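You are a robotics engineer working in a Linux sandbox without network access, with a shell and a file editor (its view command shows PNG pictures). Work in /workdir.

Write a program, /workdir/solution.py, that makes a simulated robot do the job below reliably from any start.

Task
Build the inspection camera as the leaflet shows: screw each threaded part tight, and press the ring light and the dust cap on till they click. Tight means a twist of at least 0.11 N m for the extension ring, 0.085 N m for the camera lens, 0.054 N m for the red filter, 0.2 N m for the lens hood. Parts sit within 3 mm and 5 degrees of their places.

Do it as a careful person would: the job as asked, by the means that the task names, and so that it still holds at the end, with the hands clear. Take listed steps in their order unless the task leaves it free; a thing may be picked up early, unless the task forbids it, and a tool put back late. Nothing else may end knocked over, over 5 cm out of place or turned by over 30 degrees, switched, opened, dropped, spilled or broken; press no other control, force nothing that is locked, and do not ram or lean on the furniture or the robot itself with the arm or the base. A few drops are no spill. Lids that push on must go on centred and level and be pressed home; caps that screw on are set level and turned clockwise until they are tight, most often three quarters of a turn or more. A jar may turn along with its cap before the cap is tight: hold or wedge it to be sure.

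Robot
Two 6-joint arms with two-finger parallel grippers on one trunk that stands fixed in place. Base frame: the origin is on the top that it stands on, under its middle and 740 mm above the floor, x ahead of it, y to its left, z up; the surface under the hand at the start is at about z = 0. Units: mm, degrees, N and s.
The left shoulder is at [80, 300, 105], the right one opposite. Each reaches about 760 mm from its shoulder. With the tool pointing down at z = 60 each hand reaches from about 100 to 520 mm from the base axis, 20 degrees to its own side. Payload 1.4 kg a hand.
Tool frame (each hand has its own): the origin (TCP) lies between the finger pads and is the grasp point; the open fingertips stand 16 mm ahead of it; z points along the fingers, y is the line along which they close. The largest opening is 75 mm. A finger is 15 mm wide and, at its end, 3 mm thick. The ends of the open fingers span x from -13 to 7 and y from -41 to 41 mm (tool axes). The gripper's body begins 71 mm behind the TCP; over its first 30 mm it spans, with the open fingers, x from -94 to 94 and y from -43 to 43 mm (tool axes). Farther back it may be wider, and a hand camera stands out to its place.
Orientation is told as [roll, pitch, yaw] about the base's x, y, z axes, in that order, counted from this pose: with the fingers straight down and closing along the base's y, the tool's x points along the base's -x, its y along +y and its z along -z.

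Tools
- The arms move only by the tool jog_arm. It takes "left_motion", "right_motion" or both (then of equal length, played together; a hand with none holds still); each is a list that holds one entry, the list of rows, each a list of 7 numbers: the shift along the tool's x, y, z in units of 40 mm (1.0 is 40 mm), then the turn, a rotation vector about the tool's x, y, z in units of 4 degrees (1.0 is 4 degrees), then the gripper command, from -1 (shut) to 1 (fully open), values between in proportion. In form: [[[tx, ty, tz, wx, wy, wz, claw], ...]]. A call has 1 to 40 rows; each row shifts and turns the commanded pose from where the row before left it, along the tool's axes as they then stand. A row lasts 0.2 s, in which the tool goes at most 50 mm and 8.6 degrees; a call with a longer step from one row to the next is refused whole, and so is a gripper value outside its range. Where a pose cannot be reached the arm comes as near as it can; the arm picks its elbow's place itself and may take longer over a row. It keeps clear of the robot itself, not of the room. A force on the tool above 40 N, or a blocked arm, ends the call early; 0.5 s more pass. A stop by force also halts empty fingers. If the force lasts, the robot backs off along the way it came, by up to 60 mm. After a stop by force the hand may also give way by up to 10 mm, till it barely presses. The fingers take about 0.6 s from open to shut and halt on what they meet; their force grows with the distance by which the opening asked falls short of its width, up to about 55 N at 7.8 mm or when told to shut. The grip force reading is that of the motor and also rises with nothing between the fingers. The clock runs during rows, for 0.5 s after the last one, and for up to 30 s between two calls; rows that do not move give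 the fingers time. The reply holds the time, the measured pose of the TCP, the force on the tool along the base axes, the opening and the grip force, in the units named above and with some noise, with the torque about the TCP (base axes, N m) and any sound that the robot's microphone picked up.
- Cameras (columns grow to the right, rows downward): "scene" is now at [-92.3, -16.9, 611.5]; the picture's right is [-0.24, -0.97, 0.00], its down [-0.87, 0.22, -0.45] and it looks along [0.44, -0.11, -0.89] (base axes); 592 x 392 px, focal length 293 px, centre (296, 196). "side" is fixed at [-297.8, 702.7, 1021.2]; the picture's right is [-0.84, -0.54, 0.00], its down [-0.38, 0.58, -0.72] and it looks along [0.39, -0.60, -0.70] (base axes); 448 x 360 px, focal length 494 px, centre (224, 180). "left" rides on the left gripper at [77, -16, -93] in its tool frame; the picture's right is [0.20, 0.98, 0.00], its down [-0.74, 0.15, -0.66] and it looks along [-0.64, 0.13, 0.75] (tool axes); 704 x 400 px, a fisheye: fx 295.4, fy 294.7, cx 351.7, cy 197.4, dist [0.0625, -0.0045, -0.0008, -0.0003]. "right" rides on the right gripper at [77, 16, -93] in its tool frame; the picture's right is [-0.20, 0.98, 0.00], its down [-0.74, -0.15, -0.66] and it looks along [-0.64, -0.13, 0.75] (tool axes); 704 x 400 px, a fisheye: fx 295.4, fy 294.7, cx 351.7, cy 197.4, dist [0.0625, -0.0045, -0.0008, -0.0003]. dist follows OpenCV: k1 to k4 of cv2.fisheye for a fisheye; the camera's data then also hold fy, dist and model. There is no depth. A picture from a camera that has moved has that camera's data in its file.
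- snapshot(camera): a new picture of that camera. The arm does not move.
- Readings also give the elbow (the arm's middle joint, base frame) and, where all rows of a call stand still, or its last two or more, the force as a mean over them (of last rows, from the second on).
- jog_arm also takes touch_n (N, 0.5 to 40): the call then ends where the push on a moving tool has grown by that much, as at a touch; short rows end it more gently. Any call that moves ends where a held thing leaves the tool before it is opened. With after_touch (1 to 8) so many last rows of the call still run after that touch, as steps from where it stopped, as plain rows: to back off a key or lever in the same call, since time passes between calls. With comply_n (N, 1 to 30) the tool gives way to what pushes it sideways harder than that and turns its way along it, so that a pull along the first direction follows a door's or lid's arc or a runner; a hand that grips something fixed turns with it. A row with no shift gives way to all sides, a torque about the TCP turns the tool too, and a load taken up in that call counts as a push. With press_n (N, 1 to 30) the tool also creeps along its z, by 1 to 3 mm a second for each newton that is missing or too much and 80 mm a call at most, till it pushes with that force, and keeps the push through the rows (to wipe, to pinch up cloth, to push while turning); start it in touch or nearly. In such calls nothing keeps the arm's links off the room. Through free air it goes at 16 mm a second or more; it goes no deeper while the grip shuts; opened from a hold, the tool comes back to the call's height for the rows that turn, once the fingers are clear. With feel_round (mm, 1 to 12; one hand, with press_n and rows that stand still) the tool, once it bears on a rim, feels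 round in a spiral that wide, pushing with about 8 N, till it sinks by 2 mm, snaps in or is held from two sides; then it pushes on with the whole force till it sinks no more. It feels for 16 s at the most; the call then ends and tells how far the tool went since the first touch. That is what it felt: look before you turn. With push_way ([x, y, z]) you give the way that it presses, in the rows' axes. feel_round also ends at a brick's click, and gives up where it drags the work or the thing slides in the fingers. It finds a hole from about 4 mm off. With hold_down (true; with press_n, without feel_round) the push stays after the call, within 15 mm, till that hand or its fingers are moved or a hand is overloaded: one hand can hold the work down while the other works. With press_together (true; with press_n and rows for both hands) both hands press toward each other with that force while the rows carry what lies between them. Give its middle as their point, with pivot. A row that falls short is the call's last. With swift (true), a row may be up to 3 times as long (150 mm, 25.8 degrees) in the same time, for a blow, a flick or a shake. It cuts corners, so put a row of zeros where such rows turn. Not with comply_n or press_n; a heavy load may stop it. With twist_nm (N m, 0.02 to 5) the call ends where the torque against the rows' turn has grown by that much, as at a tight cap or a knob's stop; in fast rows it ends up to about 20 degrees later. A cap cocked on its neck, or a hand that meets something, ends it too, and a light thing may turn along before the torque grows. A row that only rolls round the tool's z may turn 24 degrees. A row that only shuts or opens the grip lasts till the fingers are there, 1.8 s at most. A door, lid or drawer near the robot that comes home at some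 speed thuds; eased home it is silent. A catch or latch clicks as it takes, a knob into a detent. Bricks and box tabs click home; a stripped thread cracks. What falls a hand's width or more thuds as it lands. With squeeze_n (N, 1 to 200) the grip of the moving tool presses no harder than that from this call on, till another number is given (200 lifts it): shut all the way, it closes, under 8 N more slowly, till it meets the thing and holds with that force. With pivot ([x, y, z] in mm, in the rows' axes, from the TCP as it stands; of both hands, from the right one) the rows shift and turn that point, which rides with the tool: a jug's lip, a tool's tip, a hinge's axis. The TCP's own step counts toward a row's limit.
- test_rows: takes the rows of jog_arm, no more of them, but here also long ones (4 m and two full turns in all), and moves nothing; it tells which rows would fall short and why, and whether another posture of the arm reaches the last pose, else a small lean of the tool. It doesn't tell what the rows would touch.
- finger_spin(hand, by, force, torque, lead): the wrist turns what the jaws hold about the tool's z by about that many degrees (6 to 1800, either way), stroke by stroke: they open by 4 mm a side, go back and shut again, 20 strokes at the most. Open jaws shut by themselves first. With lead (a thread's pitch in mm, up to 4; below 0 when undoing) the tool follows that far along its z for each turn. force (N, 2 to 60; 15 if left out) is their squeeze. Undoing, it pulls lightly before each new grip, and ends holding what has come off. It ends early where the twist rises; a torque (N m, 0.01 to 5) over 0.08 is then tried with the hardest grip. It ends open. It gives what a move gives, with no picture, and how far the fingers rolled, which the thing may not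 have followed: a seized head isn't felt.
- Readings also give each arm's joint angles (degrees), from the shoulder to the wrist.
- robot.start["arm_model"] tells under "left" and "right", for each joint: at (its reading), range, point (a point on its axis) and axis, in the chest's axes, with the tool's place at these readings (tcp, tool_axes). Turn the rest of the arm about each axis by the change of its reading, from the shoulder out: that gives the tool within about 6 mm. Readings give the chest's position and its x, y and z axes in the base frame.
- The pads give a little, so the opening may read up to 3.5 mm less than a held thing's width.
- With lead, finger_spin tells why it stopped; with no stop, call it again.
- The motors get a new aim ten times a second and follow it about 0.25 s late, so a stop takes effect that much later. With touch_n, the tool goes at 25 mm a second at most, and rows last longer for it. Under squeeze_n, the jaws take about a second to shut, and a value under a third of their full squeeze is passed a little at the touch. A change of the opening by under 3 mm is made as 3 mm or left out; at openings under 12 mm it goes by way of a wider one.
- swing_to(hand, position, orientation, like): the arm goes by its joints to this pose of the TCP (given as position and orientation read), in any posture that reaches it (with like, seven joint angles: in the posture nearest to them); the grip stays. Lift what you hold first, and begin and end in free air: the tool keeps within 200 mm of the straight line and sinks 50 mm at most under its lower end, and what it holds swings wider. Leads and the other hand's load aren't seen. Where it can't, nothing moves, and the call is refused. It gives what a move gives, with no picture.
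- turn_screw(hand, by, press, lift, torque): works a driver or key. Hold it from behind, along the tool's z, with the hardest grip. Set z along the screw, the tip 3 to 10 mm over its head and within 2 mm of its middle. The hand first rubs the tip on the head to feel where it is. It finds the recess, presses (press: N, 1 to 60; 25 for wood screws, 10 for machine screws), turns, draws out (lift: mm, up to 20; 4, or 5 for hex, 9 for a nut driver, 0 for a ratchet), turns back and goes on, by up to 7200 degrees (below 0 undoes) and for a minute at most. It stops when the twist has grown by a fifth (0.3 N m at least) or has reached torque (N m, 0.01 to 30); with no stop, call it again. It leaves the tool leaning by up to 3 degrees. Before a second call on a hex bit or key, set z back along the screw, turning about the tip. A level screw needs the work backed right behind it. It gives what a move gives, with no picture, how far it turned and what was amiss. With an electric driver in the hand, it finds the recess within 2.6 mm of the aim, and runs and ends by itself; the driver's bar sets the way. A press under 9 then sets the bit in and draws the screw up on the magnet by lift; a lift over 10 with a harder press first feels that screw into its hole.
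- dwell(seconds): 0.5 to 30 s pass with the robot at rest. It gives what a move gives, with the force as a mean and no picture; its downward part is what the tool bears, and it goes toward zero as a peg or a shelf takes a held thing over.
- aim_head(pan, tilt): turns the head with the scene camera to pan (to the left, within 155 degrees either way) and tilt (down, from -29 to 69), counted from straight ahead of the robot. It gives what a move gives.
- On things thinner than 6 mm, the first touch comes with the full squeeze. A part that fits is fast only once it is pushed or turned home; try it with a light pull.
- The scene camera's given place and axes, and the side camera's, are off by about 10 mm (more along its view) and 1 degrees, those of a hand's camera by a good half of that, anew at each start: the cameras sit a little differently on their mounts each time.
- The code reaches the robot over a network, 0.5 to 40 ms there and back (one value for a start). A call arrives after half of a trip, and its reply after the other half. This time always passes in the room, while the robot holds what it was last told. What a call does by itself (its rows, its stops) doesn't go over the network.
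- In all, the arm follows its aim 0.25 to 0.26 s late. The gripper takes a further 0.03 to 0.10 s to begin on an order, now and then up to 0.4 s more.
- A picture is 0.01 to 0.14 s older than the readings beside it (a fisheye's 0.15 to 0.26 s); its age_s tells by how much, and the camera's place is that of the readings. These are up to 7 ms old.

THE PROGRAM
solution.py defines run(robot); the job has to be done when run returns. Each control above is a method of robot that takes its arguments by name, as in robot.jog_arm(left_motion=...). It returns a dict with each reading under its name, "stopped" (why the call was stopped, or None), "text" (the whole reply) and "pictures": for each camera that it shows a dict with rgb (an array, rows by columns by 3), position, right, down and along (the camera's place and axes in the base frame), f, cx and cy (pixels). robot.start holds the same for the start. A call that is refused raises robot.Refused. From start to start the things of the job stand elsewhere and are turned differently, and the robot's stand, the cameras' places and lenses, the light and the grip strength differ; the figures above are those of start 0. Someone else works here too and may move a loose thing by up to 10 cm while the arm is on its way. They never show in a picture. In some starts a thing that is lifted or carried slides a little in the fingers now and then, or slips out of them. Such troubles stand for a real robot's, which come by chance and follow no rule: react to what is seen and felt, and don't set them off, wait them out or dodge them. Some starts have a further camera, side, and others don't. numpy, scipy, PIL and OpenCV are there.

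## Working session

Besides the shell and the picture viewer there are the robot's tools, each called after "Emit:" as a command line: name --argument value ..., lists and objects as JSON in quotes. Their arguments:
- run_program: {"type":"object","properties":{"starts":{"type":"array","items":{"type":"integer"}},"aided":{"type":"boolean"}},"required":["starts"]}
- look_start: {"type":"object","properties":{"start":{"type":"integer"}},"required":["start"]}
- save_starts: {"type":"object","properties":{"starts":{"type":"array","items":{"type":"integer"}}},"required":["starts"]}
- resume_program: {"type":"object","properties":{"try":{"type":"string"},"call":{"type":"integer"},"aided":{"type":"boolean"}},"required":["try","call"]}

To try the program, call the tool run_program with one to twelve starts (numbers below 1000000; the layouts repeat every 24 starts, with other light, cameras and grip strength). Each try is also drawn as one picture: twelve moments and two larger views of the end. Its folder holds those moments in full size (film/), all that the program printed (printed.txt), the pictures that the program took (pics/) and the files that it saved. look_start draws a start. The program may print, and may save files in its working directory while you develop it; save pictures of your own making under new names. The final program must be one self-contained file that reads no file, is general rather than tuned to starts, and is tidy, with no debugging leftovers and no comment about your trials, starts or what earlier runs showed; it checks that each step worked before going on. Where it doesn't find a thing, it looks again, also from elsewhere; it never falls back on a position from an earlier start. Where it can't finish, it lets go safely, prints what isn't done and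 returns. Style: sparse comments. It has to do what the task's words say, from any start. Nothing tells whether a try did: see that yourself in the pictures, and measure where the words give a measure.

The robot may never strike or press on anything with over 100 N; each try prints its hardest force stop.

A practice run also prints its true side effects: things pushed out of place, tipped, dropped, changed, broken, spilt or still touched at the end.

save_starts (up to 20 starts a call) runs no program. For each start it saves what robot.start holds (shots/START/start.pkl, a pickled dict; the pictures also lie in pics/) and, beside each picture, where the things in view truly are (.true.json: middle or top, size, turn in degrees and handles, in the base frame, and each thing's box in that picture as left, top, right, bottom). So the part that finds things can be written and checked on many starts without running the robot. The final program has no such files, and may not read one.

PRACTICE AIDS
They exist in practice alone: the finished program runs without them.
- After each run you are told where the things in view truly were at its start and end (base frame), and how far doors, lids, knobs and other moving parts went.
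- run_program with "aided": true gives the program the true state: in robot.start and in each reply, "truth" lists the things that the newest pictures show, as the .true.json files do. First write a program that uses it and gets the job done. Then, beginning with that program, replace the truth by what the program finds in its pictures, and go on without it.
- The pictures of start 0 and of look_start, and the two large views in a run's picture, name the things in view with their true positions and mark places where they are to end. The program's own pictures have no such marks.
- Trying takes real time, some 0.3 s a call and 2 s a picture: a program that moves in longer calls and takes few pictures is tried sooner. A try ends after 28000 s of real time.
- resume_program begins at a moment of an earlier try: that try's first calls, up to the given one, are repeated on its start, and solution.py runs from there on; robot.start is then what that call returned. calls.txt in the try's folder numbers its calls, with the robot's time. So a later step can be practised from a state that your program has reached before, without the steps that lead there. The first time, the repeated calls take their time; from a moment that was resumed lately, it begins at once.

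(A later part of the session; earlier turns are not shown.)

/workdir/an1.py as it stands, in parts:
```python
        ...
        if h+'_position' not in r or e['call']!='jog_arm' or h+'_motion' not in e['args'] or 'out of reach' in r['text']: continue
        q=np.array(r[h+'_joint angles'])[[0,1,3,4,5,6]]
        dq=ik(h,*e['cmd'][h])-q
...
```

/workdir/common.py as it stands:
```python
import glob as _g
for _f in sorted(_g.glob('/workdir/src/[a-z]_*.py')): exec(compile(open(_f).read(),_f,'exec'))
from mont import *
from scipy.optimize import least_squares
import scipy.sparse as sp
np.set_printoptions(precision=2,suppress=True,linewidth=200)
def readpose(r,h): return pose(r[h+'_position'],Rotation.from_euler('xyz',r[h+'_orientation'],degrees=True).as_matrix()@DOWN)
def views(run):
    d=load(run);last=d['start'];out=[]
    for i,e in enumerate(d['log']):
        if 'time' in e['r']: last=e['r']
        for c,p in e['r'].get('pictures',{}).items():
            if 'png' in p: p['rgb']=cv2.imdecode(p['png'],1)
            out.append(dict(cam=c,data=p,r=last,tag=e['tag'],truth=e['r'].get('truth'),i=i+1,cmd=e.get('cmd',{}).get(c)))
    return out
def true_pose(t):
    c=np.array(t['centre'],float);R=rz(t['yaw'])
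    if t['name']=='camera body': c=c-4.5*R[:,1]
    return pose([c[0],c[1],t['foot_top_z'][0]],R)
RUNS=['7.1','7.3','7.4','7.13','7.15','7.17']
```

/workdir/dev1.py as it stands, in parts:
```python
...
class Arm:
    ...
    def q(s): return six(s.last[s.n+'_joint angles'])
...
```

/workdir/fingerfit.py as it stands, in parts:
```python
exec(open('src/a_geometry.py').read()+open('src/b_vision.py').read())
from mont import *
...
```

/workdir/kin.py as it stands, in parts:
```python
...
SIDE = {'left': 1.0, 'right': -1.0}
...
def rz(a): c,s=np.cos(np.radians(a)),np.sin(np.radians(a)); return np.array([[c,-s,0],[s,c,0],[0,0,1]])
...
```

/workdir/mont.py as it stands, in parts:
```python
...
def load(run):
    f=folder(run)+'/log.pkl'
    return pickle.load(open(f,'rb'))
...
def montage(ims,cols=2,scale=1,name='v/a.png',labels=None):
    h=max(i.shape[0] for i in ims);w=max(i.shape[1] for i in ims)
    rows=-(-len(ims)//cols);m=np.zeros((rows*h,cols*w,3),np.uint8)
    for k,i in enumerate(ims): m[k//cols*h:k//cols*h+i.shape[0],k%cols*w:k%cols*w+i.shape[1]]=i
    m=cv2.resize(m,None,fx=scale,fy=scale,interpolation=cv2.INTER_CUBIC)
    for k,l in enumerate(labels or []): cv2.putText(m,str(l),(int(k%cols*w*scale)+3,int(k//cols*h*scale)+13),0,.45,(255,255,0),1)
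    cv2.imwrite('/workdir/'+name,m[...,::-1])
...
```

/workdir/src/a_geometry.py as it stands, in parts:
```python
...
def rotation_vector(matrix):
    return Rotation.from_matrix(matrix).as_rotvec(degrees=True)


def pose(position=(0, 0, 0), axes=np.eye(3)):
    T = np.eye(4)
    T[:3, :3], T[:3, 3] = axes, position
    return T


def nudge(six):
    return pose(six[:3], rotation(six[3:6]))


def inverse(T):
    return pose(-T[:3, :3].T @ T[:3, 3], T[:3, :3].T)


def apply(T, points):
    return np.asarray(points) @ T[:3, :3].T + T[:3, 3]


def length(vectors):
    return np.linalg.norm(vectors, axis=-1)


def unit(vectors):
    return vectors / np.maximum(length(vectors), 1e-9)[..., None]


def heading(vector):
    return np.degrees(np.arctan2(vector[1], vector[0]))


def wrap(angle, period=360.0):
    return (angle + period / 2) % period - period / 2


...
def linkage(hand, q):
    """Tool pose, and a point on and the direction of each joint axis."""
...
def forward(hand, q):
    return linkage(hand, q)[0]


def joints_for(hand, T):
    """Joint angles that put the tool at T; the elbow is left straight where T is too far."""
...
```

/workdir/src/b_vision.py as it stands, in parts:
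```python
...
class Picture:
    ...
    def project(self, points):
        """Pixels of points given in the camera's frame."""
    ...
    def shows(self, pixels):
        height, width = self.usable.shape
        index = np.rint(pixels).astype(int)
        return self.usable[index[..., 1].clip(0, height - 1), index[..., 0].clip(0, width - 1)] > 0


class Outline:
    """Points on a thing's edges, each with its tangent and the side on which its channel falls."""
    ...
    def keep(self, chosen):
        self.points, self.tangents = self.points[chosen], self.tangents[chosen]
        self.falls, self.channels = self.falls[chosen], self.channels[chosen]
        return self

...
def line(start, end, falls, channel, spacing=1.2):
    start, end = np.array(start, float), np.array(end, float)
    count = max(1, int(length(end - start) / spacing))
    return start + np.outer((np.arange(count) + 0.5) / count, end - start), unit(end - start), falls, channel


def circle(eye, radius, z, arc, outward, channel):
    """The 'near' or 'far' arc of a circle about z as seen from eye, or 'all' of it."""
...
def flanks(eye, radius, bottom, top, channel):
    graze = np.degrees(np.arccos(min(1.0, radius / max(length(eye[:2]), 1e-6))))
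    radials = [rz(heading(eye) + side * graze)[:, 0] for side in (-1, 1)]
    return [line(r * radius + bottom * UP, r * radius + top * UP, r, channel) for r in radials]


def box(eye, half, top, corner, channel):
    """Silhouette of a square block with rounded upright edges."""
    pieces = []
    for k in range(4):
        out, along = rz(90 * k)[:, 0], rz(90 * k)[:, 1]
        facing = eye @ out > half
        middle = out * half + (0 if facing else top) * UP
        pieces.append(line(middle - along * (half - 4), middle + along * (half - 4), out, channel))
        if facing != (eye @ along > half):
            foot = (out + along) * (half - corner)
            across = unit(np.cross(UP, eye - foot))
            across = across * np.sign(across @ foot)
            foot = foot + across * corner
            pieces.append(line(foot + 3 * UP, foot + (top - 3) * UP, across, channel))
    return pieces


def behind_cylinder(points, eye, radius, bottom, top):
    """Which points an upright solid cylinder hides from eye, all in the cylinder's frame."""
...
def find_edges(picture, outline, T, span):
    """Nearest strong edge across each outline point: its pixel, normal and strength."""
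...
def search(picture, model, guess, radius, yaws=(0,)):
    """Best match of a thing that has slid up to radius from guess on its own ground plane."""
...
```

```bash
cd /workdir && cat > geofit.py <<'E'
from common import *
NOM,E=pickle.load(open('mounts.pkl','rb'))
E['7.1right']=np.array([0,0,0,0,0,0.])
G={'extension ring':[('far',15.2,16,1,'yellow'),('near',15.2,4,1,'yellow'),('flank',15.3,5,15,'yellow')],
'camera lens':[('far',15.7,38,1,'dark'),('near',15.7,4,1,'dark'),('flank',16,6,36,'dark')],
'red filter':[('far',15.8,12,1,'red'),('near',15.8,3,1,'red'),('flank',16,4,11,'red')],
'ring light':[('all',26.8,58,1,'grey'),('all',25,58,-1,'pale')],
'diffuser ring':[('far',24.3,12,1,'pale'),('near',24.3,0,1,'pale'),('flank',24.3,1,11,'pale'),('near',17.5,12,-1,'pale')],
'lens hood':[('far',28.8,21,1,'dark'),('near',28.8,0,1,'dark'),('flank',29,1,20,'dark'),('near',22.5,21,-1,'dark')],
'dust cap':[('far',26,7,1,'yellow'),('near',26,4,1,'yellow')],
'camera body':[('box',28,42,2,'blue'),('all',17.5,48,-1,'blue')]}
G={k:[list(e) for e in v] for k,v in G.items()}
FING=np.array([[7.24,20.25,-41.22],[7.27,7.58,-10.72],[7.32,2.68,16.94],[6.6,.13,16.65],[-3.57,.05,16.6],[-16.29,.11,2.87],[-24.38,.62,-6.12],[-40.29,.06,-18.31]])
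def fmodel(op):
    pcs=[]
    for sd in(-1,1):
        P=(FING+[0,op/2,0])*[1,sd,1]
        for k,fall in enumerate([(0,sd,0),(0,sd,0),(1,0,1)]+[(0,-sd,0)]*4): pcs.append(line(P[k],P[k+1],np.array(fall),'dark'))
    return Outline(pcs)
def fmask(p,C,op):
    for sd in(-1,1):
        P=(np.vstack([[[8,28,-58],[8,32,-70]][::-1],FING,[[-94,0,-65],[8,0,-70]]])+[0,op/2,0])*[1,sd,1]
        P=np.vstack([np.linspace(a,b,5) for a,b in zip(P,np.roll(P,-1,0))])
        uv=np.rint(p.project(apply(inverse(C),P))).astype(np.int32)
        cv2.fillPoly(p.usable,[uv],0);cv2.polylines(p.usable,[uv],True,0,9)
    p.usable[305:]=0
def pieces(name,T,g=None):
    eye=inverse(T)[:3,3];out=[]
    for k,r,z,o,ch in (g or G[name]):
        pcs=box(eye,r,z,o,ch) if k=='box' else flanks(eye,r,z,o,ch) if k=='flank' else [circle(eye,r,z,k,o,ch)]
        out.append(pcs)
    return out
SZ={'extension ring':(15.5,16),'camera lens':(16,38),'red filter':(16,12),'ring light':(27,58),'diffuser ring':(24.5,12),'lens hood':(29,21),'dust cap':(26,8),'camera body':(38,48)}
def mk(name,others):
    def model(T):
        ps=pieces(name,T);o=Outline(sum(ps,[]));ids=np.concatenate([np.full(sum(len(q[0]) for q in p),i) for i,p in enumerate(ps)])
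        hid=np.zeros(len(ids),bool)
        if name=='dust cap': hid|=behind_cylinder(o.points,inverse(T)[:3,3],13,7,22)
        for n,To in others.items():
            if n!=name: hid|=behind_cylinder(apply(inverse(To)@T,o.points),inverse(To)[:3,3],SZ[n][0]+2,0,SZ[n][1]+1)
        o.keep(~hid);o.ids=ids[~hid];return o
    return model
if __name__=='__main__':
  OUT=[]
  for r in RUNS:
    V=views(r)
    for h in SIDE:
        C=NOM[h]@nudge(E[r+h])
        for v in V:
            if v['cam']==h and v['tag']=='fingers' and r+h=='7.1right':
                p=Picture(v['data']);C=inverse(Fit(p,lambda T:fmodel(v['r'][h+'_opening']),inverse(C),[5,5,5,.1,.1,.1],(20,12,8,5,3,2)).pose);print(inverse(NOM[h])@C)
        for v in V:
            if v['cam']!=h or v['tag']=='fingers': continue
            p=Picture(v['data']);fmask(p,C,v['r'][h+'_opening'])
            W=readpose(v['r'],h)@C
            TP={t['name']:true_pose(t) for t in v['truth'] if t['name'] in G}
            if v['tag'] not in TP: continue
            n=v['tag'];T0=inverse(W)@TP[n]
            T=search(p,mk(n,{}),T0,28);W=TP[n]@inverse(T)
            oth={n:inverse(W)@TP[n] for n in TP};fits={}
            for n in TP:
                if length(oth[n][:3,3])>330 or not p.shows(p.project(oth[n][:3,3])): continue
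                T=search(p,mk(n,oth),oth[n],12)
                f=Fit(p,mk(n,oth),T,[8,8,8,3,3,3])
                if f.support>.6 and f.count>40: fits[n]=(f.pose,f.information,f.support,f.count,TP[n])
            OUT.append(dict(run=r,h=h,i=v['i'],tag=v['tag'],r=v['r'],C=C,fits=fits,given=p.given,cmd=v['cmd']))
  pickle.dump(OUT,open('fits.pkl','wb'))
  for n in G:
    S=[o['fits'][n][2] for o in OUT if n in o['fits']];print(n,len(S),np.percentile(S,[10,50,90]),sum(n not in o['fits'] for o in OUT if o['tag']==n),sum(o['tag']==n for o in OUT))
E
time python3 geofit.py; cat > showfit.py <<'E'
from geofit import *
def overlay(p,o,T,half=60,z=4):
    uv=p.project(apply(T,o.points));c=np.rint(uv.mean(0)).astype(int)
    im=np.pad(p.rgb.astype(np.uint8),((200,200),(200,200),(0,0)))[c[1]+200-half:c[1]+200+half,c[0]+200-half:c[0]+200+half]
    im=cv2.resize((255*(im/255.)**.75).astype(np.uint8),None,fx=z,fy=z,interpolation=cv2.INTER_CUBIC)
    for u in uv[p.shows(uv)][::2]: cv2.circle(im,tuple(np.rint((u-c+half+.5)*z-.5).astype(int)),1,(255,0,255),-1)
    return im[::-1,::-1]
if __name__=='__main__':
  OUT=pickle.load(open('fits.pkl','rb'));ims=[];r=sys.argv[1]
  V={v['i']:v for v in views(r)}
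  for n in G:
    o=min([o for o in OUT if o['run']==r and n in o['fits']],key=lambda o:length(o['fits'][n][0][:3,3]))
    p=Picture(V[o['i']]['data']);fmask(p,o['C'],75);T=o['fits'][n][0]
    ims.append(overlay(p,mk(n,{})(T),T,70,3))
  montage(ims,4)
E
python3 showfit.py 7.4
```

```text
[[ 1.    0.   -0.   -2.43]
 [-0.    1.    0.    0.5 ]
 [ 0.   -0.    1.   21.88]
 [ 0.    0.    0.    1.  ]]
[[ 1.    0.   -0.   -2.44]
 [-0.    1.    0.    0.53]
 [ 0.   -0.    1.   21.52]
 [ 0.    0.    0.    1.  ]]
extension ring 117 [0.75 0.94 1.  ] 0 27
camera lens 136 [0.85 0.95 0.99] 0 27
red filter 100 [0.84 0.93 1.  ] 0 24
ring light 104 [0.67 0.86 0.96] 1 26
diffuser ring 93 [0.9  0.96 0.99] 0 24
lens hood 68 [0.63 0.85 0.91] 1 27
dust cap 122 [1. 1. 1.] 0 30
camera body 155 [0.65 0.75 0.87] 12 91
real	0m25.870s
user	0m25.912s
sys	0m0.714s
```

View /workdir/v/a.png

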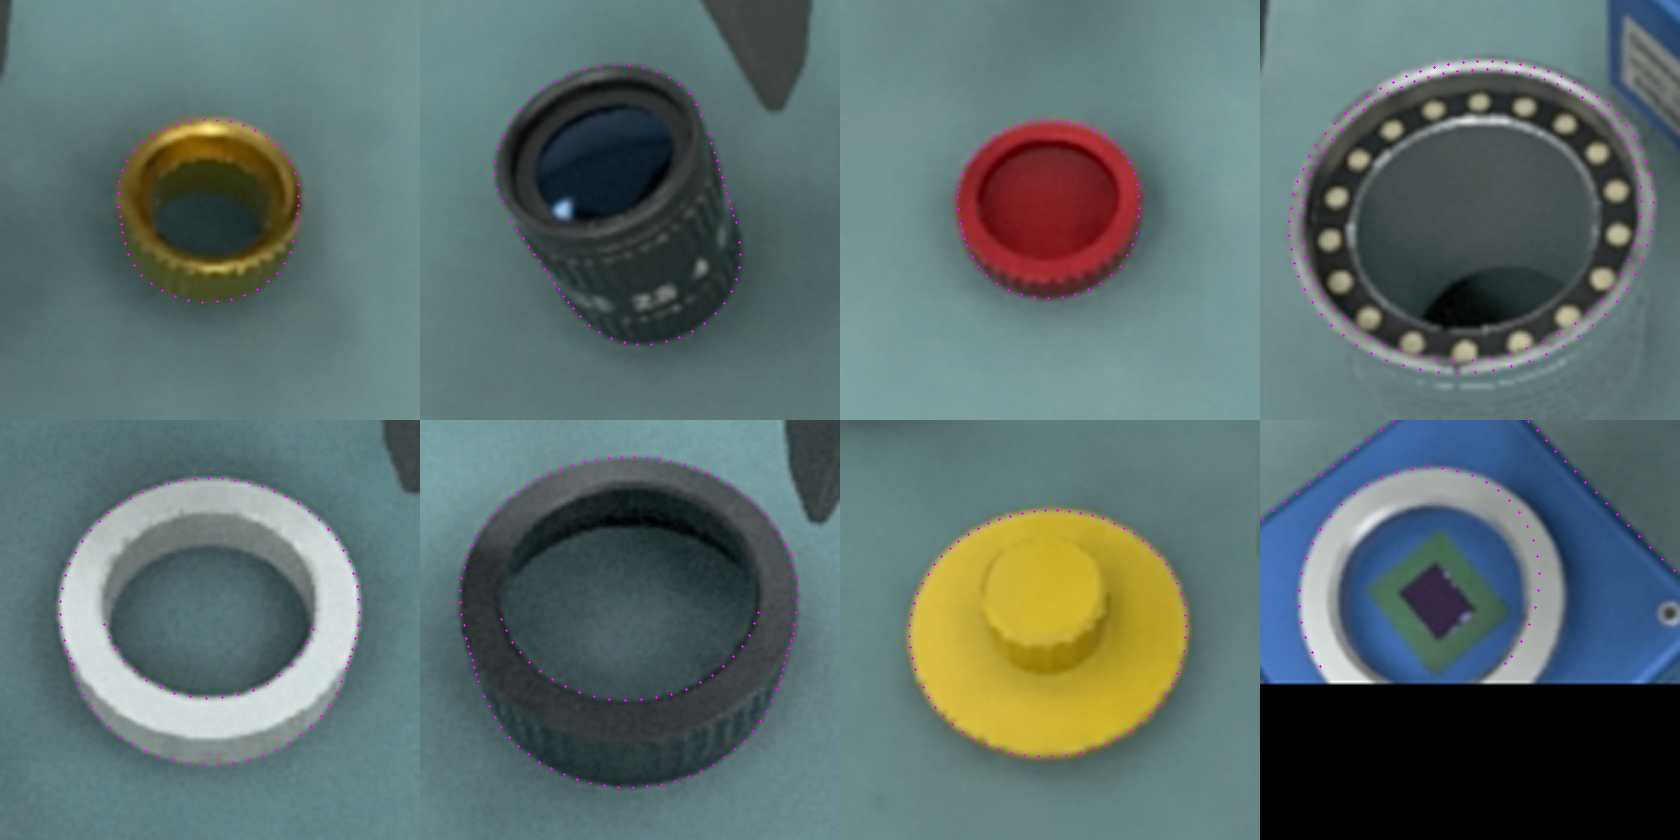

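```bash
cd /workdir && sed -i "s/('all',17.5,48,-1,'blue')/('all',18.8,48,-1,'blue')/" geofit.py && python3 geofit.py | tail -1 && cat > kinfit.py <<'E'
from common import *
OUT=pickle.load(open('fits.pkl','rb'))
def delta(Tm,Tp,body):
    D=inverse(Tm)@Tp
    return np.r_[D[:3,3],np.degrees([-D[1,2],D[0,2]]),wrap(heading(D[:,0]),90) if body else 0]
def sq(I,floor=(.25,.25,.25,.5,.5,.5)):
    C=np.linalg.inv(I+1e-6*np.eye(6))+np.diag(np.square(floor))
    return np.linalg.cholesky(np.linalg.inv(C)).T
def qof(o):
    h=o['h'];return (np.delete(o['r'][h+'_joint angles'],2)+joints_for(h,readpose(o['r'],h)))/2
def grav(h,q):
    T,P,A=linkage(h,q)
    ms=[((P[1]+P[2])/2,1.47,1),((P[2]+P[3])/2,.98,2),((P[3]+P[4])/2,.47,3),(apply(T,[-44,0,-150]),.4,4),(apply(T,[-44,0,-85]),.6,5)]
    return np.array([sum(np.cross(c-P[j],[0,0,-9.81*m])@A[j]/1000 for c,m,k in ms if k>=j) for j in range(6)])
def fit(r,h,use,verbose=False,skip=()):
    O=[o for o in OUT if o['run']==r and o['h']==h and o['fits']]
    Q=[qof(o) for o in O];Gv=[grav(h,q) for q in Q];DQ=[np.clip(joints_for(h,pose(*o['cmd']))-q,-.3,.3)/.3 for o,q in zip(O,Q)]
    keys=sorted(set((n,)+tuple(f[4][:2,3].round()) for o in O for n,f in o['fits'].items()))
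    Ls=[{n:sq(f[1]) for n,f in o['fits'].items()} for o in O]
    sig=np.r_[np.full(6,3.)*('o' in use),np.array([5,5,5,3,3,3])*('t' in use),np.array([0,.3,.3,1,1,0])*('g' in use),np.array([5,5,5,1,1,1])*('b' in use),np.full(6,.3)*('l' in use),np.full(6,.02)*('s' in use),np.full(2*len(keys),.4)]
    act=sig>0
    def full(y): x=np.zeros(len(sig));x[act]=y*sig[act];return x
    def cam(x,k): return nudge(x[18:24])@forward(h,Q[k]+x[:6]+x[12:18]*Gv[k]+x[24:30]*DQ[k]+x[30:36]*(Q[k]-[30,20,90,70,90,0]))@nudge(x[6:12])@O[k]['C']
    def res(y,raw=False):
        x=full(y);out=[]
        for k,o in enumerate(O):
            Wi=inverse(cam(x,k))
            for n,f in o['fits'].items():
                if n in skip: continue
                i=36+2*keys.index((n,)+tuple(f[4][:2,3].round()))
                Tp=Wi@pose([x[i],x[i+1],0])@f[4]
                out.append((k,n,f[0],Tp) if raw else Ls[k][n]@delta(f[0],Tp,n=='camera body'))
        return out if raw else np.r_[np.concatenate(out),y]
    y=np.zeros(act.sum())
    for it in range(3):
        r0=res(y);J=np.column_stack([(res(y+d*1e-3)-r0)/1e-3 for d in np.eye(len(y))]);st=np.zeros(len(y))
        for _ in range(6):
            w=1/(1+((r0+J@st)/2.5)**2) if it or _ else np.ones(len(r0));w[-len(y):]=1
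            st=-np.linalg.solve(J.T@(J*w[:,None]),J.T@(w*r0))
        y=y+st
    x=full(y);r0=res(y);R=res(y,True)
    c=np.array([0,0,10.]);lat=[length(np.cross(unit(apply(a,c)),apply(b,c))) for k,n,a,b in R if n not in('ring light','camera body','camera lens')]
    print(r,h[0],use,'cost %.0f n %d lat %.2f'%(np.sum(6.25*np.log1p((r0/2.5)**2)),len(r0),np.median(lat)),*[f'{c}{x[6*i:6*i+6]*(100 if c=="s" else 1)}' for i,c in enumerate('otgbls') if c in use and verbose])
    return O,R
if __name__=='__main__':
    for r,h in(('7.4','left'),('7.3','right')):
        for use in sys.argv[1:]: fit(r,h,use,True)
E
time python3 kinfit.py o t ot otg otb otgb otgl otgs otgbls
```

```text
camera body 163 [0.78 0.89 0.98] 6 91
7.4 l o cost 4035 n 628 lat 2.60 o[ 1.63 -0.7   0.52 -2.37  0.54  1.9 ]
7.4 l t cost 7264 n 628 lat 9.87 t[-2.47  1.17 -0.94  0.62 -1.8  -1.3 ]
7.4 l ot cost 3575 n 634 lat 1.93 o[ 1.44 -0.15  2.42 -4.49  0.4   0.87] t[ -1.12   0.07 -10.56  -0.23  -0.35  -0.97]
7.4 l otg cost 3349 n 638 lat 1.30 o[ 1.68 -3.1   3.12 -4.77  0.82  1.  ] t[-1.81 -0.47 -6.17 -0.12 -0.08 -0.97] g[ 0.    0.19  0.04  0.6  -0.24  0.  ]
7.4 l otb cost 2645 n 640 lat 0.89 o[ 1.66  0.85  0.48 -4.12  0.86  0.62] t[-0.56 -0.26 -1.87  0.08 -0.28 -0.57] b[-6.16  1.76  4.79  0.02 -0.44  1.17]
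7.4 l otgb cost 2632 n 644 lat 0.91 o[ 1.66  0.42  0.66 -4.27  0.87  0.64] t[-0.64 -0.3   3.18  0.07 -0.26 -0.59] g[ 0.    0.02  0.03  0.87 -0.34  0.  ] b[-6.06  1.54  9.99 -0.   -0.4   1.13]
7.4 l otgl cost 3142 n 644 lat 1.19 o[ 1.6  -2.79  4.01 -5.5   0.75  0.86] t[ -2.28   0.03 -10.63  -0.12  -0.15  -0.95] g[ 0.    0.17  0.01  0.13 -0.02  0.  ] l[-0.12 -0.06  0.04  0.2  -0.12  0.03]
7.4 l otgs cost 2971 n 644 lat 1.11 o[ 1.06 -4.99  1.57 -2.75  0.74  0.91] t[-1.18 -0.68  2.73 -0.17 -0.11 -0.75] g[ 0.    0.37  0.04  1.17 -1.02  0.  ] s[ 2.26 -1.04  0.56 -1.89  4.28  0.05]
7.4 l otgbls cost 2291 n 656 lat 0.39 o[ 1.41 -0.3  -0.64 -2.93  0.81  0.62] t[-0.87 -0.43  2.52  0.   -0.47 -0.52] g[0.   0.09 0.11 0.9  0.18 0.  ] b[-6.12  0.16  3.21  0.04 -0.51  1.13] l[-0.15 -0.05 -0.06 -0.03 -0.12 -0.08] s[ 0.27 -0.6   0.02 -1.63 -0.76  0.14]
7.3 r o cost 1509 n 364 lat 1.67 o[-0.04  1.09 -1.55  1.73  1.44  0.34]
7.3 r t cost 2499 n 364 lat 4.22 t[-0.26 -3.5  -0.56  1.3   0.84  0.56]
7.3 r ot cost 1337 n 370 lat 1.59 o[ 0.14  1.45  0.63 -0.33  1.88  0.5 ] t[ -0.01   0.35 -11.14  -0.4   -0.59   0.41]
7.3 r otg cost 1334 n 374 lat 1.65 o[ 0.18  1.59  0.63 -0.23  1.94  0.51] t[ -0.01   0.31 -10.78  -0.43  -0.61   0.42] g[ 0.   -0.01 -0.03  0.37  2.08  0.  ]
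7.3 r otb cost 1136 n 376 lat 0.79 o[0.01 1.56 0.63 0.24 1.42 0.44] t[-0.52  0.17 -1.43 -0.03 -0.72  0.39] b[ 3.15 -0.09  6.8   0.4  -0.7   0.68]
7.3 r otgb cost 1109 n 380 lat 0.95 o[-0.02 -0.62  1.12  0.44  1.45  0.46] t[-1.21  0.36 -2.52  0.02 -0.5   0.36] g[ 0.    0.1  -0.01 -0.45  0.09  0.  ] b[ 3.43  0.44  0.44  0.07 -0.43  0.73]
7.3 r otgl cost 1027 n 380 lat 0.65 o[-0.07  1.63 -0.25  0.02  1.68  0.3 ] t[-0.24  0.2  -8.83 -0.19 -0.35  0.25] g[ 0.   -0.04  0.1   0.44  1.62  0.  ] l[-0.22 -0.08  0.06 -0.01 -0.16 -0.  ]
7.3 r otgs cost 1223 n 380 lat 1.24 o[ 0.53  2.35 -1.28  0.57  1.94  0.3 ] t[-0.23 -0.15 -7.91 -0.44 -0.64  0.34] g[ 0.   -0.09  0.17  0.61  0.48  0.  ] s[-0.95  2.59  1.67  2.57 -2.04 -0.14]
7.3 r otgbls cost 807 n 392 lat 0.39 o[-0.46 -1.11  0.76  0.69  1.26  0.34] t[-0.83  0.35 -3.27  0.15 -0.39  0.24] g[ 0.    0.16 -0.01  0.54  0.36  0.  ] b[ 3.24  1.08 -2.32  0.06 -0.51  0.67] l[-0.21 -0.07 -0.04 -0.04 -0.16 -0.08] s[ 0.6  -0.27  0.66  0.97 -1.53  0.  ]
real	0m10.124s
user	0m10.533s
sys	0m0.081s
```

```bash
cd /workdir && cat > ba.py <<'E'
from geofit import *
import scipy.sparse.linalg as spl
OUT=pickle.load(open('fits.pkl','rb'))
OUT=[o for o in OUT if len(o['fits'])>=3]
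VV={r:{v['i']:v['data'] for v in views(r)} for r in RUNS}
idx={};x=[];sig=[]
def add(key,v,s):
    if key not in idx: idx[key]=np.arange(len(x),len(x)+len(v));x.extend(v);sig.extend(s)
    return idx[key]
for n in G:
    for j,e in enumerate(G[n]): add((n,j),[e[1],e[2]],[.3,.01 if e[0]=='flank' else .3 if n!='camera body' else 1])
def kabsch(A,B):
    a,b=A.mean(0),B.mean(0);R=Rotation.align_vectors(B-b,A-a)[0].as_matrix();return pose(b-R@a,R)
B=[]
for k,o in enumerate(OUT):
    p=Picture(VV[o['run']][o['i']]);fmask(p,o['C'],75)
    pts=[[0,0,0],[0,0,25]]
    o['Wi']=kabsch(np.vstack([apply(f[4],pts) for f in o['fits'].values()]),np.vstack([apply(f[0],pts) for f in o['fits'].values()]))
    for n,f in o['fits'].items():
        ol=mk(n,{m:g[0] for m,g in o['fits'].items()})(f[0]);e,nr,s=find_edges(p,ol,f[0],2);ok=p.shows(e)&(s>2.5)
        P=ol.points[ok];ids=ol.ids[ok];D=np.zeros((len(P),3,2*len(G[n])))
        for j,g in enumerate(G[n]):
            m=ids==j
            if g[0]=='box': D[m,:,2*j]=ol.falls[ok][m];D[m&(P[:,2]==g[2]),2,2*j+1]=1
            else: D[m,:,2*j]=unit(P[m]*[1,1,0]);D[m,2,2*j+1]=1
        I=np.r_[add(('pic',k),[0]*6,[100]*6),add(('cam',o['run'],o['h']),[0]*4,[10,5,5,2] if 'free' in sys.argv else [.001]*4),add((o['run'],n)+tuple(f[4][:2,3].round()),[0,0,0],[.3,.3,.3]),np.concatenate([idx[n,j] for j in range(len(G[n]))])]
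        B.append((o,n,P,D,e[ok],nr[ok],np.clip(s[ok]/8,0,1),I,ids))
x=np.array(x,float);x0=x.copy();sig=np.array(sig);p.channels={};f0=p.focal.copy();c0=p.centre.copy();d0=p.dist.copy()
def res(b,v):
    o,n,P,D,e,nr,w,I,ids=b
    p.focal=f0+v[6];p.centre=c0+v[7:9];p.dist=d0+[v[9]*.01,0,0,0]
    T=nudge(v[:6])@o['Wi']@pose([v[10],v[11],0])@o['fits'][n][4]@pose(axes=rz(v[12]*(n=='camera body')))
    return ((e-p.project(apply(T,P+D@(v[13:]-x0[I[13:]]))))*nr).sum(1)*w
for sc in(8,3,1,.5,.5,.5):
    H=np.diag(1/sig**2);g=(x-x0)/sig**2;allr=[]
    for b in B:
        v=x[b[7]];r=res(b,v);J=np.column_stack([(res(b,v+d*1e-3)-r)/1e-3 for d in np.eye(len(v))]);w=1/(1+(r/sc)**2)/.8**2
        H[np.ix_(b[7],b[7])]+=J.T@(J*w[:,None]);g[b[7]]+=J.T@(w*r);allr.append(r)
    x-=np.linalg.solve(H,g);print(np.median(abs(np.concatenate(allr))))
for k in idx:
    if k[0]=='cam': print(k,x[idx[k]])
    if k[0] in G: print(k,G[k[0]][k[1]],x[idx[k]],'%.2f'%np.median(abs(np.concatenate([r[b[8]==k[1]] for b,r in zip(B,allr) if b[1]==k[0]]))))
Cv=np.linalg.inv(H)
for k,o in enumerate(OUT): i=idx['pic',k];o['W']=inverse(nudge(x[i])@o['Wi']);o['cov']=Cv[np.ix_(i,i)]
pickle.dump(OUT,open('pnp.pkl','wb'))
E
time python3 ba.py free
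```

```text
1.337740278581917
0.34786627880701937
0.30289469566854715
0.26577315000356694
0.24124663509711036
0.2309785886678714
('extension ring', 0) ['far', 15.2, 16, 1, 'yellow'] [15.55 15.09] 0.17
('extension ring', 1) ['near', 15.2, 4, 1, 'yellow'] [14.88  2.58] 0.32
('extension ring', 2) ['flank', 15.3, 5, 15, 'yellow'] [15.47  5.  ] 0.33
('camera lens', 0) ['far', 15.7, 38, 1, 'dark'] [15.76 36.23] 0.40
('camera lens', 1) ['near', 15.7, 4, 1, 'dark'] [15.88  3.8 ] 0.21
('camera lens', 2) ['flank', 16, 6, 36, 'dark'] [16.33  6.  ] 0.35
('red filter', 0) ['far', 15.8, 12, 1, 'red'] [15.91 11.4 ] 0.17
('red filter', 1) ['near', 15.8, 3, 1, 'red'] [14.73  1.72] 0.75
('red filter', 2) ['flank', 16, 4, 11, 'red'] [16.  4.] 0.27
('ring light', 0) ['all', 26.8, 58, 1, 'grey'] [27.09 56.98] 0.21
('ring light', 1) ['all', 25, 58, -1, 'pale'] [24.94 56.52] 0.38
('diffuser ring', 0) ['far', 24.3, 12, 1, 'pale'] [24.41 11.18] 0.10
('diffuser ring', 1) ['near', 24.3, 0, 1, 'pale'] [24.35 -0.46] 0.16
('diffuser ring', 2) ['flank', 24.3, 1, 11, 'pale'] [24.24  1.  ] 0.26
('diffuser ring', 3) ['near', 17.5, 12, -1, 'pale'] [17.58 10.85] 0.13
('lens hood', 0) ['far', 28.8, 21, 1, 'dark'] [29.32 19.81] 0.13
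('lens hood', 1) ['near', 28.8, 0, 1, 'dark'] [28.98 -0.45] 0.15
('lens hood', 2) ['flank', 29, 1, 20, 'dark'] [29.5  1. ] 0.27
('lens hood', 3) ['near', 22.5, 21, -1, 'dark'] [21.58 18.91] 0.27
('dust cap', 0) ['far', 26, 7, 1, 'yellow'] [25.96  5.73] 0.15
('dust cap', 1) ['near', 26, 4, 1, 'yellow'] [25.93  4.45] 0.18
('camera body', 0) ['box', 28, 42, 2, 'blue'] [27.21 39.77] 0.29
('camera body', 1) ['all', 18.8, 48, -1, 'blue'] [18.19 46.54] 0.26
('cam', '7.1', 'left') [ 0.84 -3.17  0.34 -0.11]
('cam', '7.1', 'right') [ 1.17 -3.52  2.83 -0.09]
('cam', '7.3', 'left') [ 1.47 -1.46  1.2  -0.32]
('cam', '7.3', 'right') [-0.13 -1.12 -0.2  -0.17]
('cam', '7.4', 'left') [ 0.58 -0.02 -0.06 -0.09]
('cam', '7.4', 'right') [-1.71  1.81 -0.16  0.2 ]
('cam', '7.13', 'left') [ 2.24 -1.44 -0.37 -0.37]
('cam', '7.13', 'right') [ 0.63 -1.31 -0.26 -0.13]
('cam', '7.15', 'left') [ 3.06 -1.85  2.4   0.07]
('cam', '7.15', 'right') [ 1.44 -1.79  0.23 -0.12]
('cam', '7.17', 'left') [-4.78 -2.16 -4.9   0.19]
('cam', '7.17', 'right') [-0.09 -2.52  0.41 -0.09]
real	0m15.611s
user	0m14.937s
sys	0m1.140s
```

```bash
cd /workdir && cat > kinfit2.py <<'E'
from kinfit import *
OUT=pickle.load(open('pnp.pkl','rb'))
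def fit2(r,h,use,verbose=True):
    O=[o for o in OUT if o['run']==r and o['h']==h]
    Q=[qof(o) for o in O];Gv=[grav(h,q) for q in Q];DQ=[np.clip(joints_for(h,pose(*o['cmd']))-q,-.3,.3)/.3 for o,q in zip(O,Q)]
    Ls=[np.linalg.cholesky(np.linalg.inv(o['cov']*4+np.diag(np.square([.2,.2,.2,.03,.03,.03])))).T for o in O]
    sig=np.r_[np.full(6,3.)*('o' in use),np.array([5,5,5,3,3,3])*('t' in use),np.array([0,.3,.3,1,1,0])*('g' in use),np.array([5,5,5,1,1,1])*('b' in use),np.full(6,.3)*('l' in use),np.full(6,.02)*('s' in use)]
    act=sig>0
    def full(y): x=np.zeros(len(sig));x[act]=y*sig[act];return x
    def cam(x,k): return pose([60,300*SIDE[h],-.7])@nudge(x[18:24])@pose([-60,-300*SIDE[h],0])@forward(h,Q[k]+x[:6]+x[12:18]*Gv[k]+x[24:30]*DQ[k]+x[30:36]*(Q[k]-[30,20,90,70,90,0]))@nudge(x[6:12])@O[k]['C']
    def d6(x,k): D=inverse(cam(x,k))@O[k]['W'];return np.r_[D[:3,3],rotation_vector(D[:3,:3])]
    def res(y): x=full(y);return np.r_[np.concatenate([Ls[k]@d6(x,k) for k in range(len(O))]),y]
    s=least_squares(res,np.zeros(act.sum()),loss='soft_l1',f_scale=2);x=full(s.x)
    e=np.array([apply(O[k]['W'],[0,0,150])-apply(cam(x,k),[0,0,150]) for k in range(len(O))])
    print(r,h[0],use,'cost %.0f n %d'%(2*s.cost,6*len(O)),np.median(abs(e),0),*[f'{c}{x[6*i:6*i+6]*(100 if c=="s" else 1)}' for i,c in enumerate('otgbls') if c in use and verbose])
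    return O,e,Q,DQ
if __name__=='__main__':
  for r,h in(('7.4','left'),('7.3','right'),('7.15','left')):
    for use in 'ot otg otb otl otgl otbl otgbl otgbls'.split(): fit2(r,h,use,False)
  for r in RUNS:
    for h in SIDE: fit2(r,h,'otgbl')
E
time python3 kinfit2.py
```

```text
7.4 l ot cost 905 n 138 [1.39 0.89 2.2 ]
7.4 l otg cost 730 n 138 [1.32 1.41 0.79]
7.4 l otb cost 275 n 138 [0.54 0.4  0.28]
7.4 l otl cost 847 n 138 [1.03 0.99 1.93]
7.4 l otgl cost 668 n 138 [0.58 1.09 0.81]
7.4 l otbl cost 162 n 138 [0.47 0.36 0.34]
7.4 l otgbl cost 159 n 138 [0.46 0.31 0.3 ]
7.4 l otgbls cost 153 n 138 [0.37 0.34 0.26]
7.3 r ot cost 128 n 72 [0.73 0.71 0.47]
7.3 r otg cost 121 n 72 [0.83 0.92 0.49]
7.3 r otb cost 66 n 72 [0.87 0.46 0.41]
7.3 r otl cost 67 n 72 [0.37 0.56 0.45]
7.3 r otgl cost 63 n 72 [0.46 0.52 0.35]
7.3 r otbl cost 20 n 72 [0.11 0.23 0.34]
7.3 r otgbl cost 12 n 72 [0.11 0.17 0.19]
7.3 r otgbls cost 11 n 72 [0.15 0.24 0.15]
7.15 l ot cost 235 n 102 [0.78 0.53 0.38]
7.15 l otg cost 235 n 102 [0.74 0.59 0.31]
7.15 l otb cost 190 n 102 [0.58 0.78 0.64]
7.15 l otl cost 195 n 102 [0.71 0.33 0.33]
7.15 l otgl cost 194 n 102 [0.74 0.35 0.38]
7.15 l otbl cost 150 n 102 [0.11 0.32 0.62]
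7.15 l otgbl cost 132 n 102 [0.3  0.47 0.44]
7.15 l otgbls cost 128 n 102 [0.23 0.26 0.35]
7.1 l otgbl cost 46 n 96 [0.21 0.25 0.18] o[ 0.61 -0.16  0.84  2.    2.17  1.83] t[-1.65 -2.23 -3.19  0.42 -0.55 -1.17] g[ 0.    0.04 -0.05  0.41  0.43  0.  ] b[10.66 -0.21 -2.15 -0.33 -0.38 -0.07] l[-0.17 -0.06 -0.02 -0.03 -0.06 -0.14]
7.1 r otgbl cost 51 n 96 [0.23 0.27 0.25] o[-0.8   0.44 -0.17  3.16 -2.6  -0.7 ] t[-1.92 -1.55  0.37  0.77 -0.8  -0.27] g[ 0.    0.02 -0.01  1.16  0.5   0.  ] b[12.61 -2.85 -0.86 -0.07 -0.77 -0.09] l[-0.23 -0.14 -0.01 -0.07 -0.06 -0.01]
7.3 l otgbl cost 135 n 102 [0.32 0.26 0.26] o[ 0.12  0.32  0.03 -1.38 -0.15 -0.71] t[-1.36 -0.17 -3.04  0.27 -0.57  0.75] g[0.   0.05 0.04 0.54 0.1  0.  ] b[-3.25 -0.31 -0.68 -0.26 -0.86 -0.01] l[-0.2  -0.05  0.02 -0.05 -0.14 -0.1 ]
7.3 r otgbl cost 12 n 72 [0.11 0.17 0.19] o[ 0.19 -0.23  0.44  0.98  1.34  0.3 ] t[-1.48 -0.17 -0.33  0.18 -0.25  0.35] g[ 0.    0.05 -0.04  0.91  0.09  0.  ] b[ 4.79  1.9  -1.42 -0.06 -0.66  0.02] l[-0.21 -0.06  0.06 -0.03 -0.14 -0.06]
7.4 l otgbl cost 159 n 138 [0.46 0.31 0.3 ] o[ 0.4   0.66  1.75 -3.89  0.63  0.65] t[-1.27 -0.3  -3.35  0.08 -0.32 -0.57] g[ 0.    0.02 -0.23  0.03  0.23  0.  ] b[-10.65   2.19   1.63  -0.1   -1.04  -0.04] l[-0.17 -0.05  0.02  0.05 -0.08 -0.05]
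7.4 r otgbl cost 120 n 108 [0.2  0.26 0.3 ] o[-1.05  0.32  0.73 -2.66 -4.89  1.24] t[-2.07  1.3  -1.49 -0.1  -0.33  0.87] g[ 0.    0.05 -0.03  0.22  0.11  0.  ] b[-6.89 -7.8  -1.54 -0.76 -1.42 -0.12] l[-0.12 -0.06 -0.   -0.04 -0.05 -0.04]
7.13 l otgbl cost 24 n 54 [0.26 0.22 0.41] o[-0.44  0.11 -0.83  3.46 -2.03 -2.35] t[-0.96  0.74 -1.08  0.24 -0.59  2.11] g[0.   0.03 0.13 0.04 0.03 0.  ] b[13.03  3.11 -0.4   0.36  0.07  0.05] l[-0.22 -0.1  -0.04 -0.01 -0.11  0.05]
7.13 r otgbl cost 37 n 120 [0.2  0.21 0.15] o[ 0.01  0.47 -0.59  0.61 -0.35 -0.84] t[-1.08 -0.88 -4.17  0.21 -0.22 -0.6 ] g[0.   0.02 0.09 0.23 0.4  0.  ] b[ 3.4  -0.51 -4.1  -0.1  -0.8   0.  ] l[-0.2  -0.09 -0.03 -0.07 -0.12 -0.07]
7.15 l otgbl cost 132 n 102 [0.3  0.47 0.44] o[ 0.07 -0.9   0.02  1.12  1.53 -3.06] t[-1.04  0.98  1.3   0.17 -0.64  2.69] g[ 0.    0.12 -0.    1.21  0.13  0.  ] b[ 2.31 -7.64 -0.84 -0.34 -0.59 -0.01] l[-0.17 -0.03  0.01 -0.07 -0.15 -0.13]
7.15 r otgbl cost 42 n 108 [0.18 0.21 0.28] o[-0.29  0.79 -0.27  2.27 -1.62  1.42] t[-0.54  0.25 -3.39  0.31 -0.34  1.34] g[0.   0.02 0.03 0.32 0.44 0.  ] b[11.36 -5.25 -2.27 -0.15 -0.74 -0.03] l[-0.19 -0.06  0.03 -0.09 -0.11 -0.05]
7.17 l otgbl cost 115 n 84 [0.51 0.45 0.55] o[ 0.39 -0.86 -0.25  2.49  0.5   1.48] t[-2.92 -1.61 -1.3   0.54  0.64 -1.02] g[ 0.   -0.02  0.08  0.19  0.06  0.  ] b[12.86  6.53 -2.65  1.56  0.49 -0.04] l[-0.33 -0.13  0.12 -0.07 -0.06 -0.06]
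7.17 r otgbl cost 47 n 114 [0.23 0.29 0.18] o[ 0.03  0.27 -0.46 -0.5   0.53  0.53] t[-1.46 -0.71 -1.86  0.5  -0.26  0.73] g[0.   0.05 0.11 0.26 0.44 0.  ] b[-0.73  0.27 -1.8  -0.02 -0.95  0.  ] l[-0.17 -0.03  0.   -0.09 -0.09 -0.05]
real	0m49.707s
user	0m49.744s
sys	0m0.101s
```

```bash
cd /workdir && python3 - <<'E'
s=open('src/b_vision.py').read()
s=s.replace("middle = out * half + (0 if facing else top) * UP","middle = out * half + (0.7 if facing else top) * UP")
open('src/b_vision.py','w').write(s)
s=open('geofit.py').read()
a=s.index("G={'ext");b=s.index("G={k:")
s=s[:a]+"""G={'extension ring':[('far',15.5,15.8,1,'yellow'),('near',15.2,4,1,'yellow'),('flank',15.5,5,15,'yellow')],
'camera lens':[('far',15.7,37.2,1,'dark'),('near',15.9,4.4,1,'dark'),('flank',16.3,6,30,'dark')],
'red filter':[('far',15.9,12,1,'red'),('near',15.8,3,1,'dark'),('flank',16,4,11,'red'),('near',15.5,11.5,1,'red')],
'ring light':[('far',27,57.7,1,'grey'),('near',27,57.7,1,'grey'),('near',25,57.7,-1,'pale'),('far',25,57.3,-1,'pale')],
'diffuser ring':[('far',24.4,11.9,1,'pale'),('near',24.35,0.2,1,'pale'),('flank',24.3,1,11,'pale'),('near',17.6,11.7,-1,'pale')],
'lens hood':[('far',29.3,20.6,1,'dark'),('near',29,0.3,1,'dark'),('flank',29.4,1,20,'dark'),('near',21.8,20.5,-1,'dark')],
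'dust cap':[('far',26,6.6,1,'yellow'),('near',26,5,1,'yellow')],
'camera body':[('box',27.2,40.6,2,'blue'),('far',18.2,47.5,-1,'blue'),('near',18.2,47.5,1,'pale'),('near',13.5,47.5,-1,'pale')]}
"""+s[b:]
open('geofit.py','w').write(s)
E
python3 geofit.py | tail -8; python3 ba.py free | tail -n +6; python3 - <<'E'
from common import *
for r in ['5','7.13','7.15','7.17']:
    d=load(r);last={t['name']:np.array(t['centre']) for t in d['start']['truth']};prev=None
    for i,e in enumerate(d['log']):
        for t in e['r'].get('truth',[]):
            c=np.array(t['centre'])
            if t['name'] in last and length(c-last[t['name']])>40 and c[2]<30 and last[t['name']][2]<30: print(r,i,e['call'],e['tag'],t['name'],last[t['name']],c,{h:v[0].round() for h,v in e['cmd'].items()})
            last[t['name']]=c
E
```

```text
extension ring 116 [0.85 0.95 1.  ] 0 27
camera lens 137 [0.85 0.96 1.  ] 0 27
red filter 97 [0.91 0.97 1.  ] 0 24
ring light 105 [0.71 0.95 0.99] 3 26
diffuser ring 92 [0.89 0.97 0.99] 0 24
lens hood 71 [0.64 0.87 0.98] 0 27
dust cap 122 [1. 1. 1.] 0 30
camera body 162 [0.81 0.91 0.99] 6 91
0.20491288151938442
('extension ring', 0) ['far', 15.5, 15.8, 1, 'yellow'] [15.59 15.29] 0.17
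('extension ring', 1) ['near', 15.2, 4, 1, 'yellow'] [14.89  2.82] 0.31
('extension ring', 2) ['flank', 15.5, 5, 15, 'yellow'] [15.46  5.  ] 0.33
('camera lens', 0) ['far', 15.7, 37.2, 1, 'dark'] [15.67 36.5 ] 0.42
('camera lens', 1) ['near', 15.9, 4.4, 1, 'dark'] [15.89  4.07] 0.20
('camera lens', 2) ['flank', 16.3, 6, 30, 'dark'] [16.3  6. ] 0.33
('red filter', 0) ['far', 15.9, 12, 1, 'red'] [16.03 11.33] 0.14
('red filter', 1) ['near', 15.8, 3, 1, 'dark'] [15.95  2.87] 0.18
('red filter', 2) ['flank', 16, 4, 11, 'red'] [15.91  4.  ] 0.25
('red filter', 3) ['near', 15.5, 11.5, 1, 'red'] [16.16 10.43] 0.22
('ring light', 0) ['far', 27, 57.7, 1, 'grey'] [26.91 57.65] 0.15
('ring light', 1) ['near', 27, 57.7, 1, 'grey'] [26.88 56.88] 0.18
('ring light', 2) ['near', 25, 57.7, -1, 'pale'] [25.38 57.92] 0.31
('ring light', 3) ['far', 25, 57.3, -1, 'pale'] [25.18 56.33] 0.20
('diffuser ring', 0) ['far', 24.4, 11.9, 1, 'pale'] [24.42 11.42] 0.10
('diffuser ring', 1) ['near', 24.35, 0.2, 1, 'pale'] [24.32 -0.24] 0.16
('diffuser ring', 2) ['flank', 24.3, 1, 11, 'pale'] [24.24  1.  ] 0.27
('diffuser ring', 3) ['near', 17.6, 11.7, -1, 'pale'] [17.56 11.06] 0.12
('lens hood', 0) ['far', 29.3, 20.6, 1, 'dark'] [29.33 19.95] 0.13
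('lens hood', 1) ['near', 29, 0.3, 1, 'dark'] [28.95 -0.19] 0.13
('lens hood', 2) ['flank', 29.4, 1, 20, 'dark'] [29.46  1.  ] 0.27
('lens hood', 3) ['near', 21.8, 20.5, -1, 'dark'] [21.53 19.17] 0.22
('dust cap', 0) ['far', 26, 6.6, 1, 'yellow'] [25.96  5.95] 0.15
('dust cap', 1) ['near', 26, 5, 1, 'yellow'] [25.93  4.75] 0.19
('camera body', 0) ['box', 27.2, 40.6, 2, 'blue'] [27.34 39.86] 0.30
('camera body', 1) ['far', 18.2, 47.5, -1, 'blue'] [18.13 47.08] 0.22
('camera body', 2) ['near', 18.2, 47.5, 1, 'pale'] [17.89 46.94] 0.19
('camera body', 3) ['near', 13.5, 47.5, -1, 'pale'] [13.41 47.23] 0.18
('cam', '7.1', 'left') [ 0.42 -2.7   1.04 -0.06]
('cam', '7.1', 'right') [ 0.42 -3.1   2.3  -0.11]
('cam', '7.3', 'left') [ 1.26 -0.99  1.62 -0.21]
('cam', '7.3', 'right') [-0.28 -0.6   0.42 -0.18]
('cam', '7.4', 'left') [ 0.48 -0.04  0.62 -0.01]
('cam', '7.4', 'right') [-1.54  0.77  0.43  0.2 ]
('cam', '7.13', 'left') [ 0.33 -1.3  -0.29 -0.2 ]
('cam', '7.13', 'right') [ 0.25 -2.11 -0.32 -0.08]
('cam', '7.15', 'left') [ 1.97 -1.71  0.76  0.2 ]
('cam', '7.15', 'right') [ 1.95 -0.98  1.09 -0.27]
('cam', '7.17', 'left') [-4.02 -1.78 -4.71  0.08]
('cam', '7.17', 'right') [-0.06 -1.67  0.69 -0.09]
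5 158 jog_arm lens hood lens hood [ 256. -167.   11.] [284. -81.  11.] {'left': array([280., 330., 140.]), 'right': array([ 256., -167.,   57.])}
7.13 95 jog_arm diffuser ring diffuser ring [ 240. -293.    6.] [ 291. -265.    6.] {'left': array([250., 400., 140.]), 'right': array([ 240., -293.,   40.])}
7.15 8 swing_to camera body camera body [278.   6.  24.] [319.   4.  24.] {'left': array([280.,   3.,  97.]), 'right': array([ 250., -400.,  140.])}
7.17 8 swing_to camera body camera body [283. -20.  24.] [267. -62.  24.] {'left': array([271.,  -9.,  97.]), 'right': array([ 250., -400.,  140.])}
7.17 9 jog_arm camera body camera body [267. -62.  24.] [ 249. -108.   24.] {'left': array([271.,  -9.,  92.]), 'right': array([ 250., -400.,  140.])}
```

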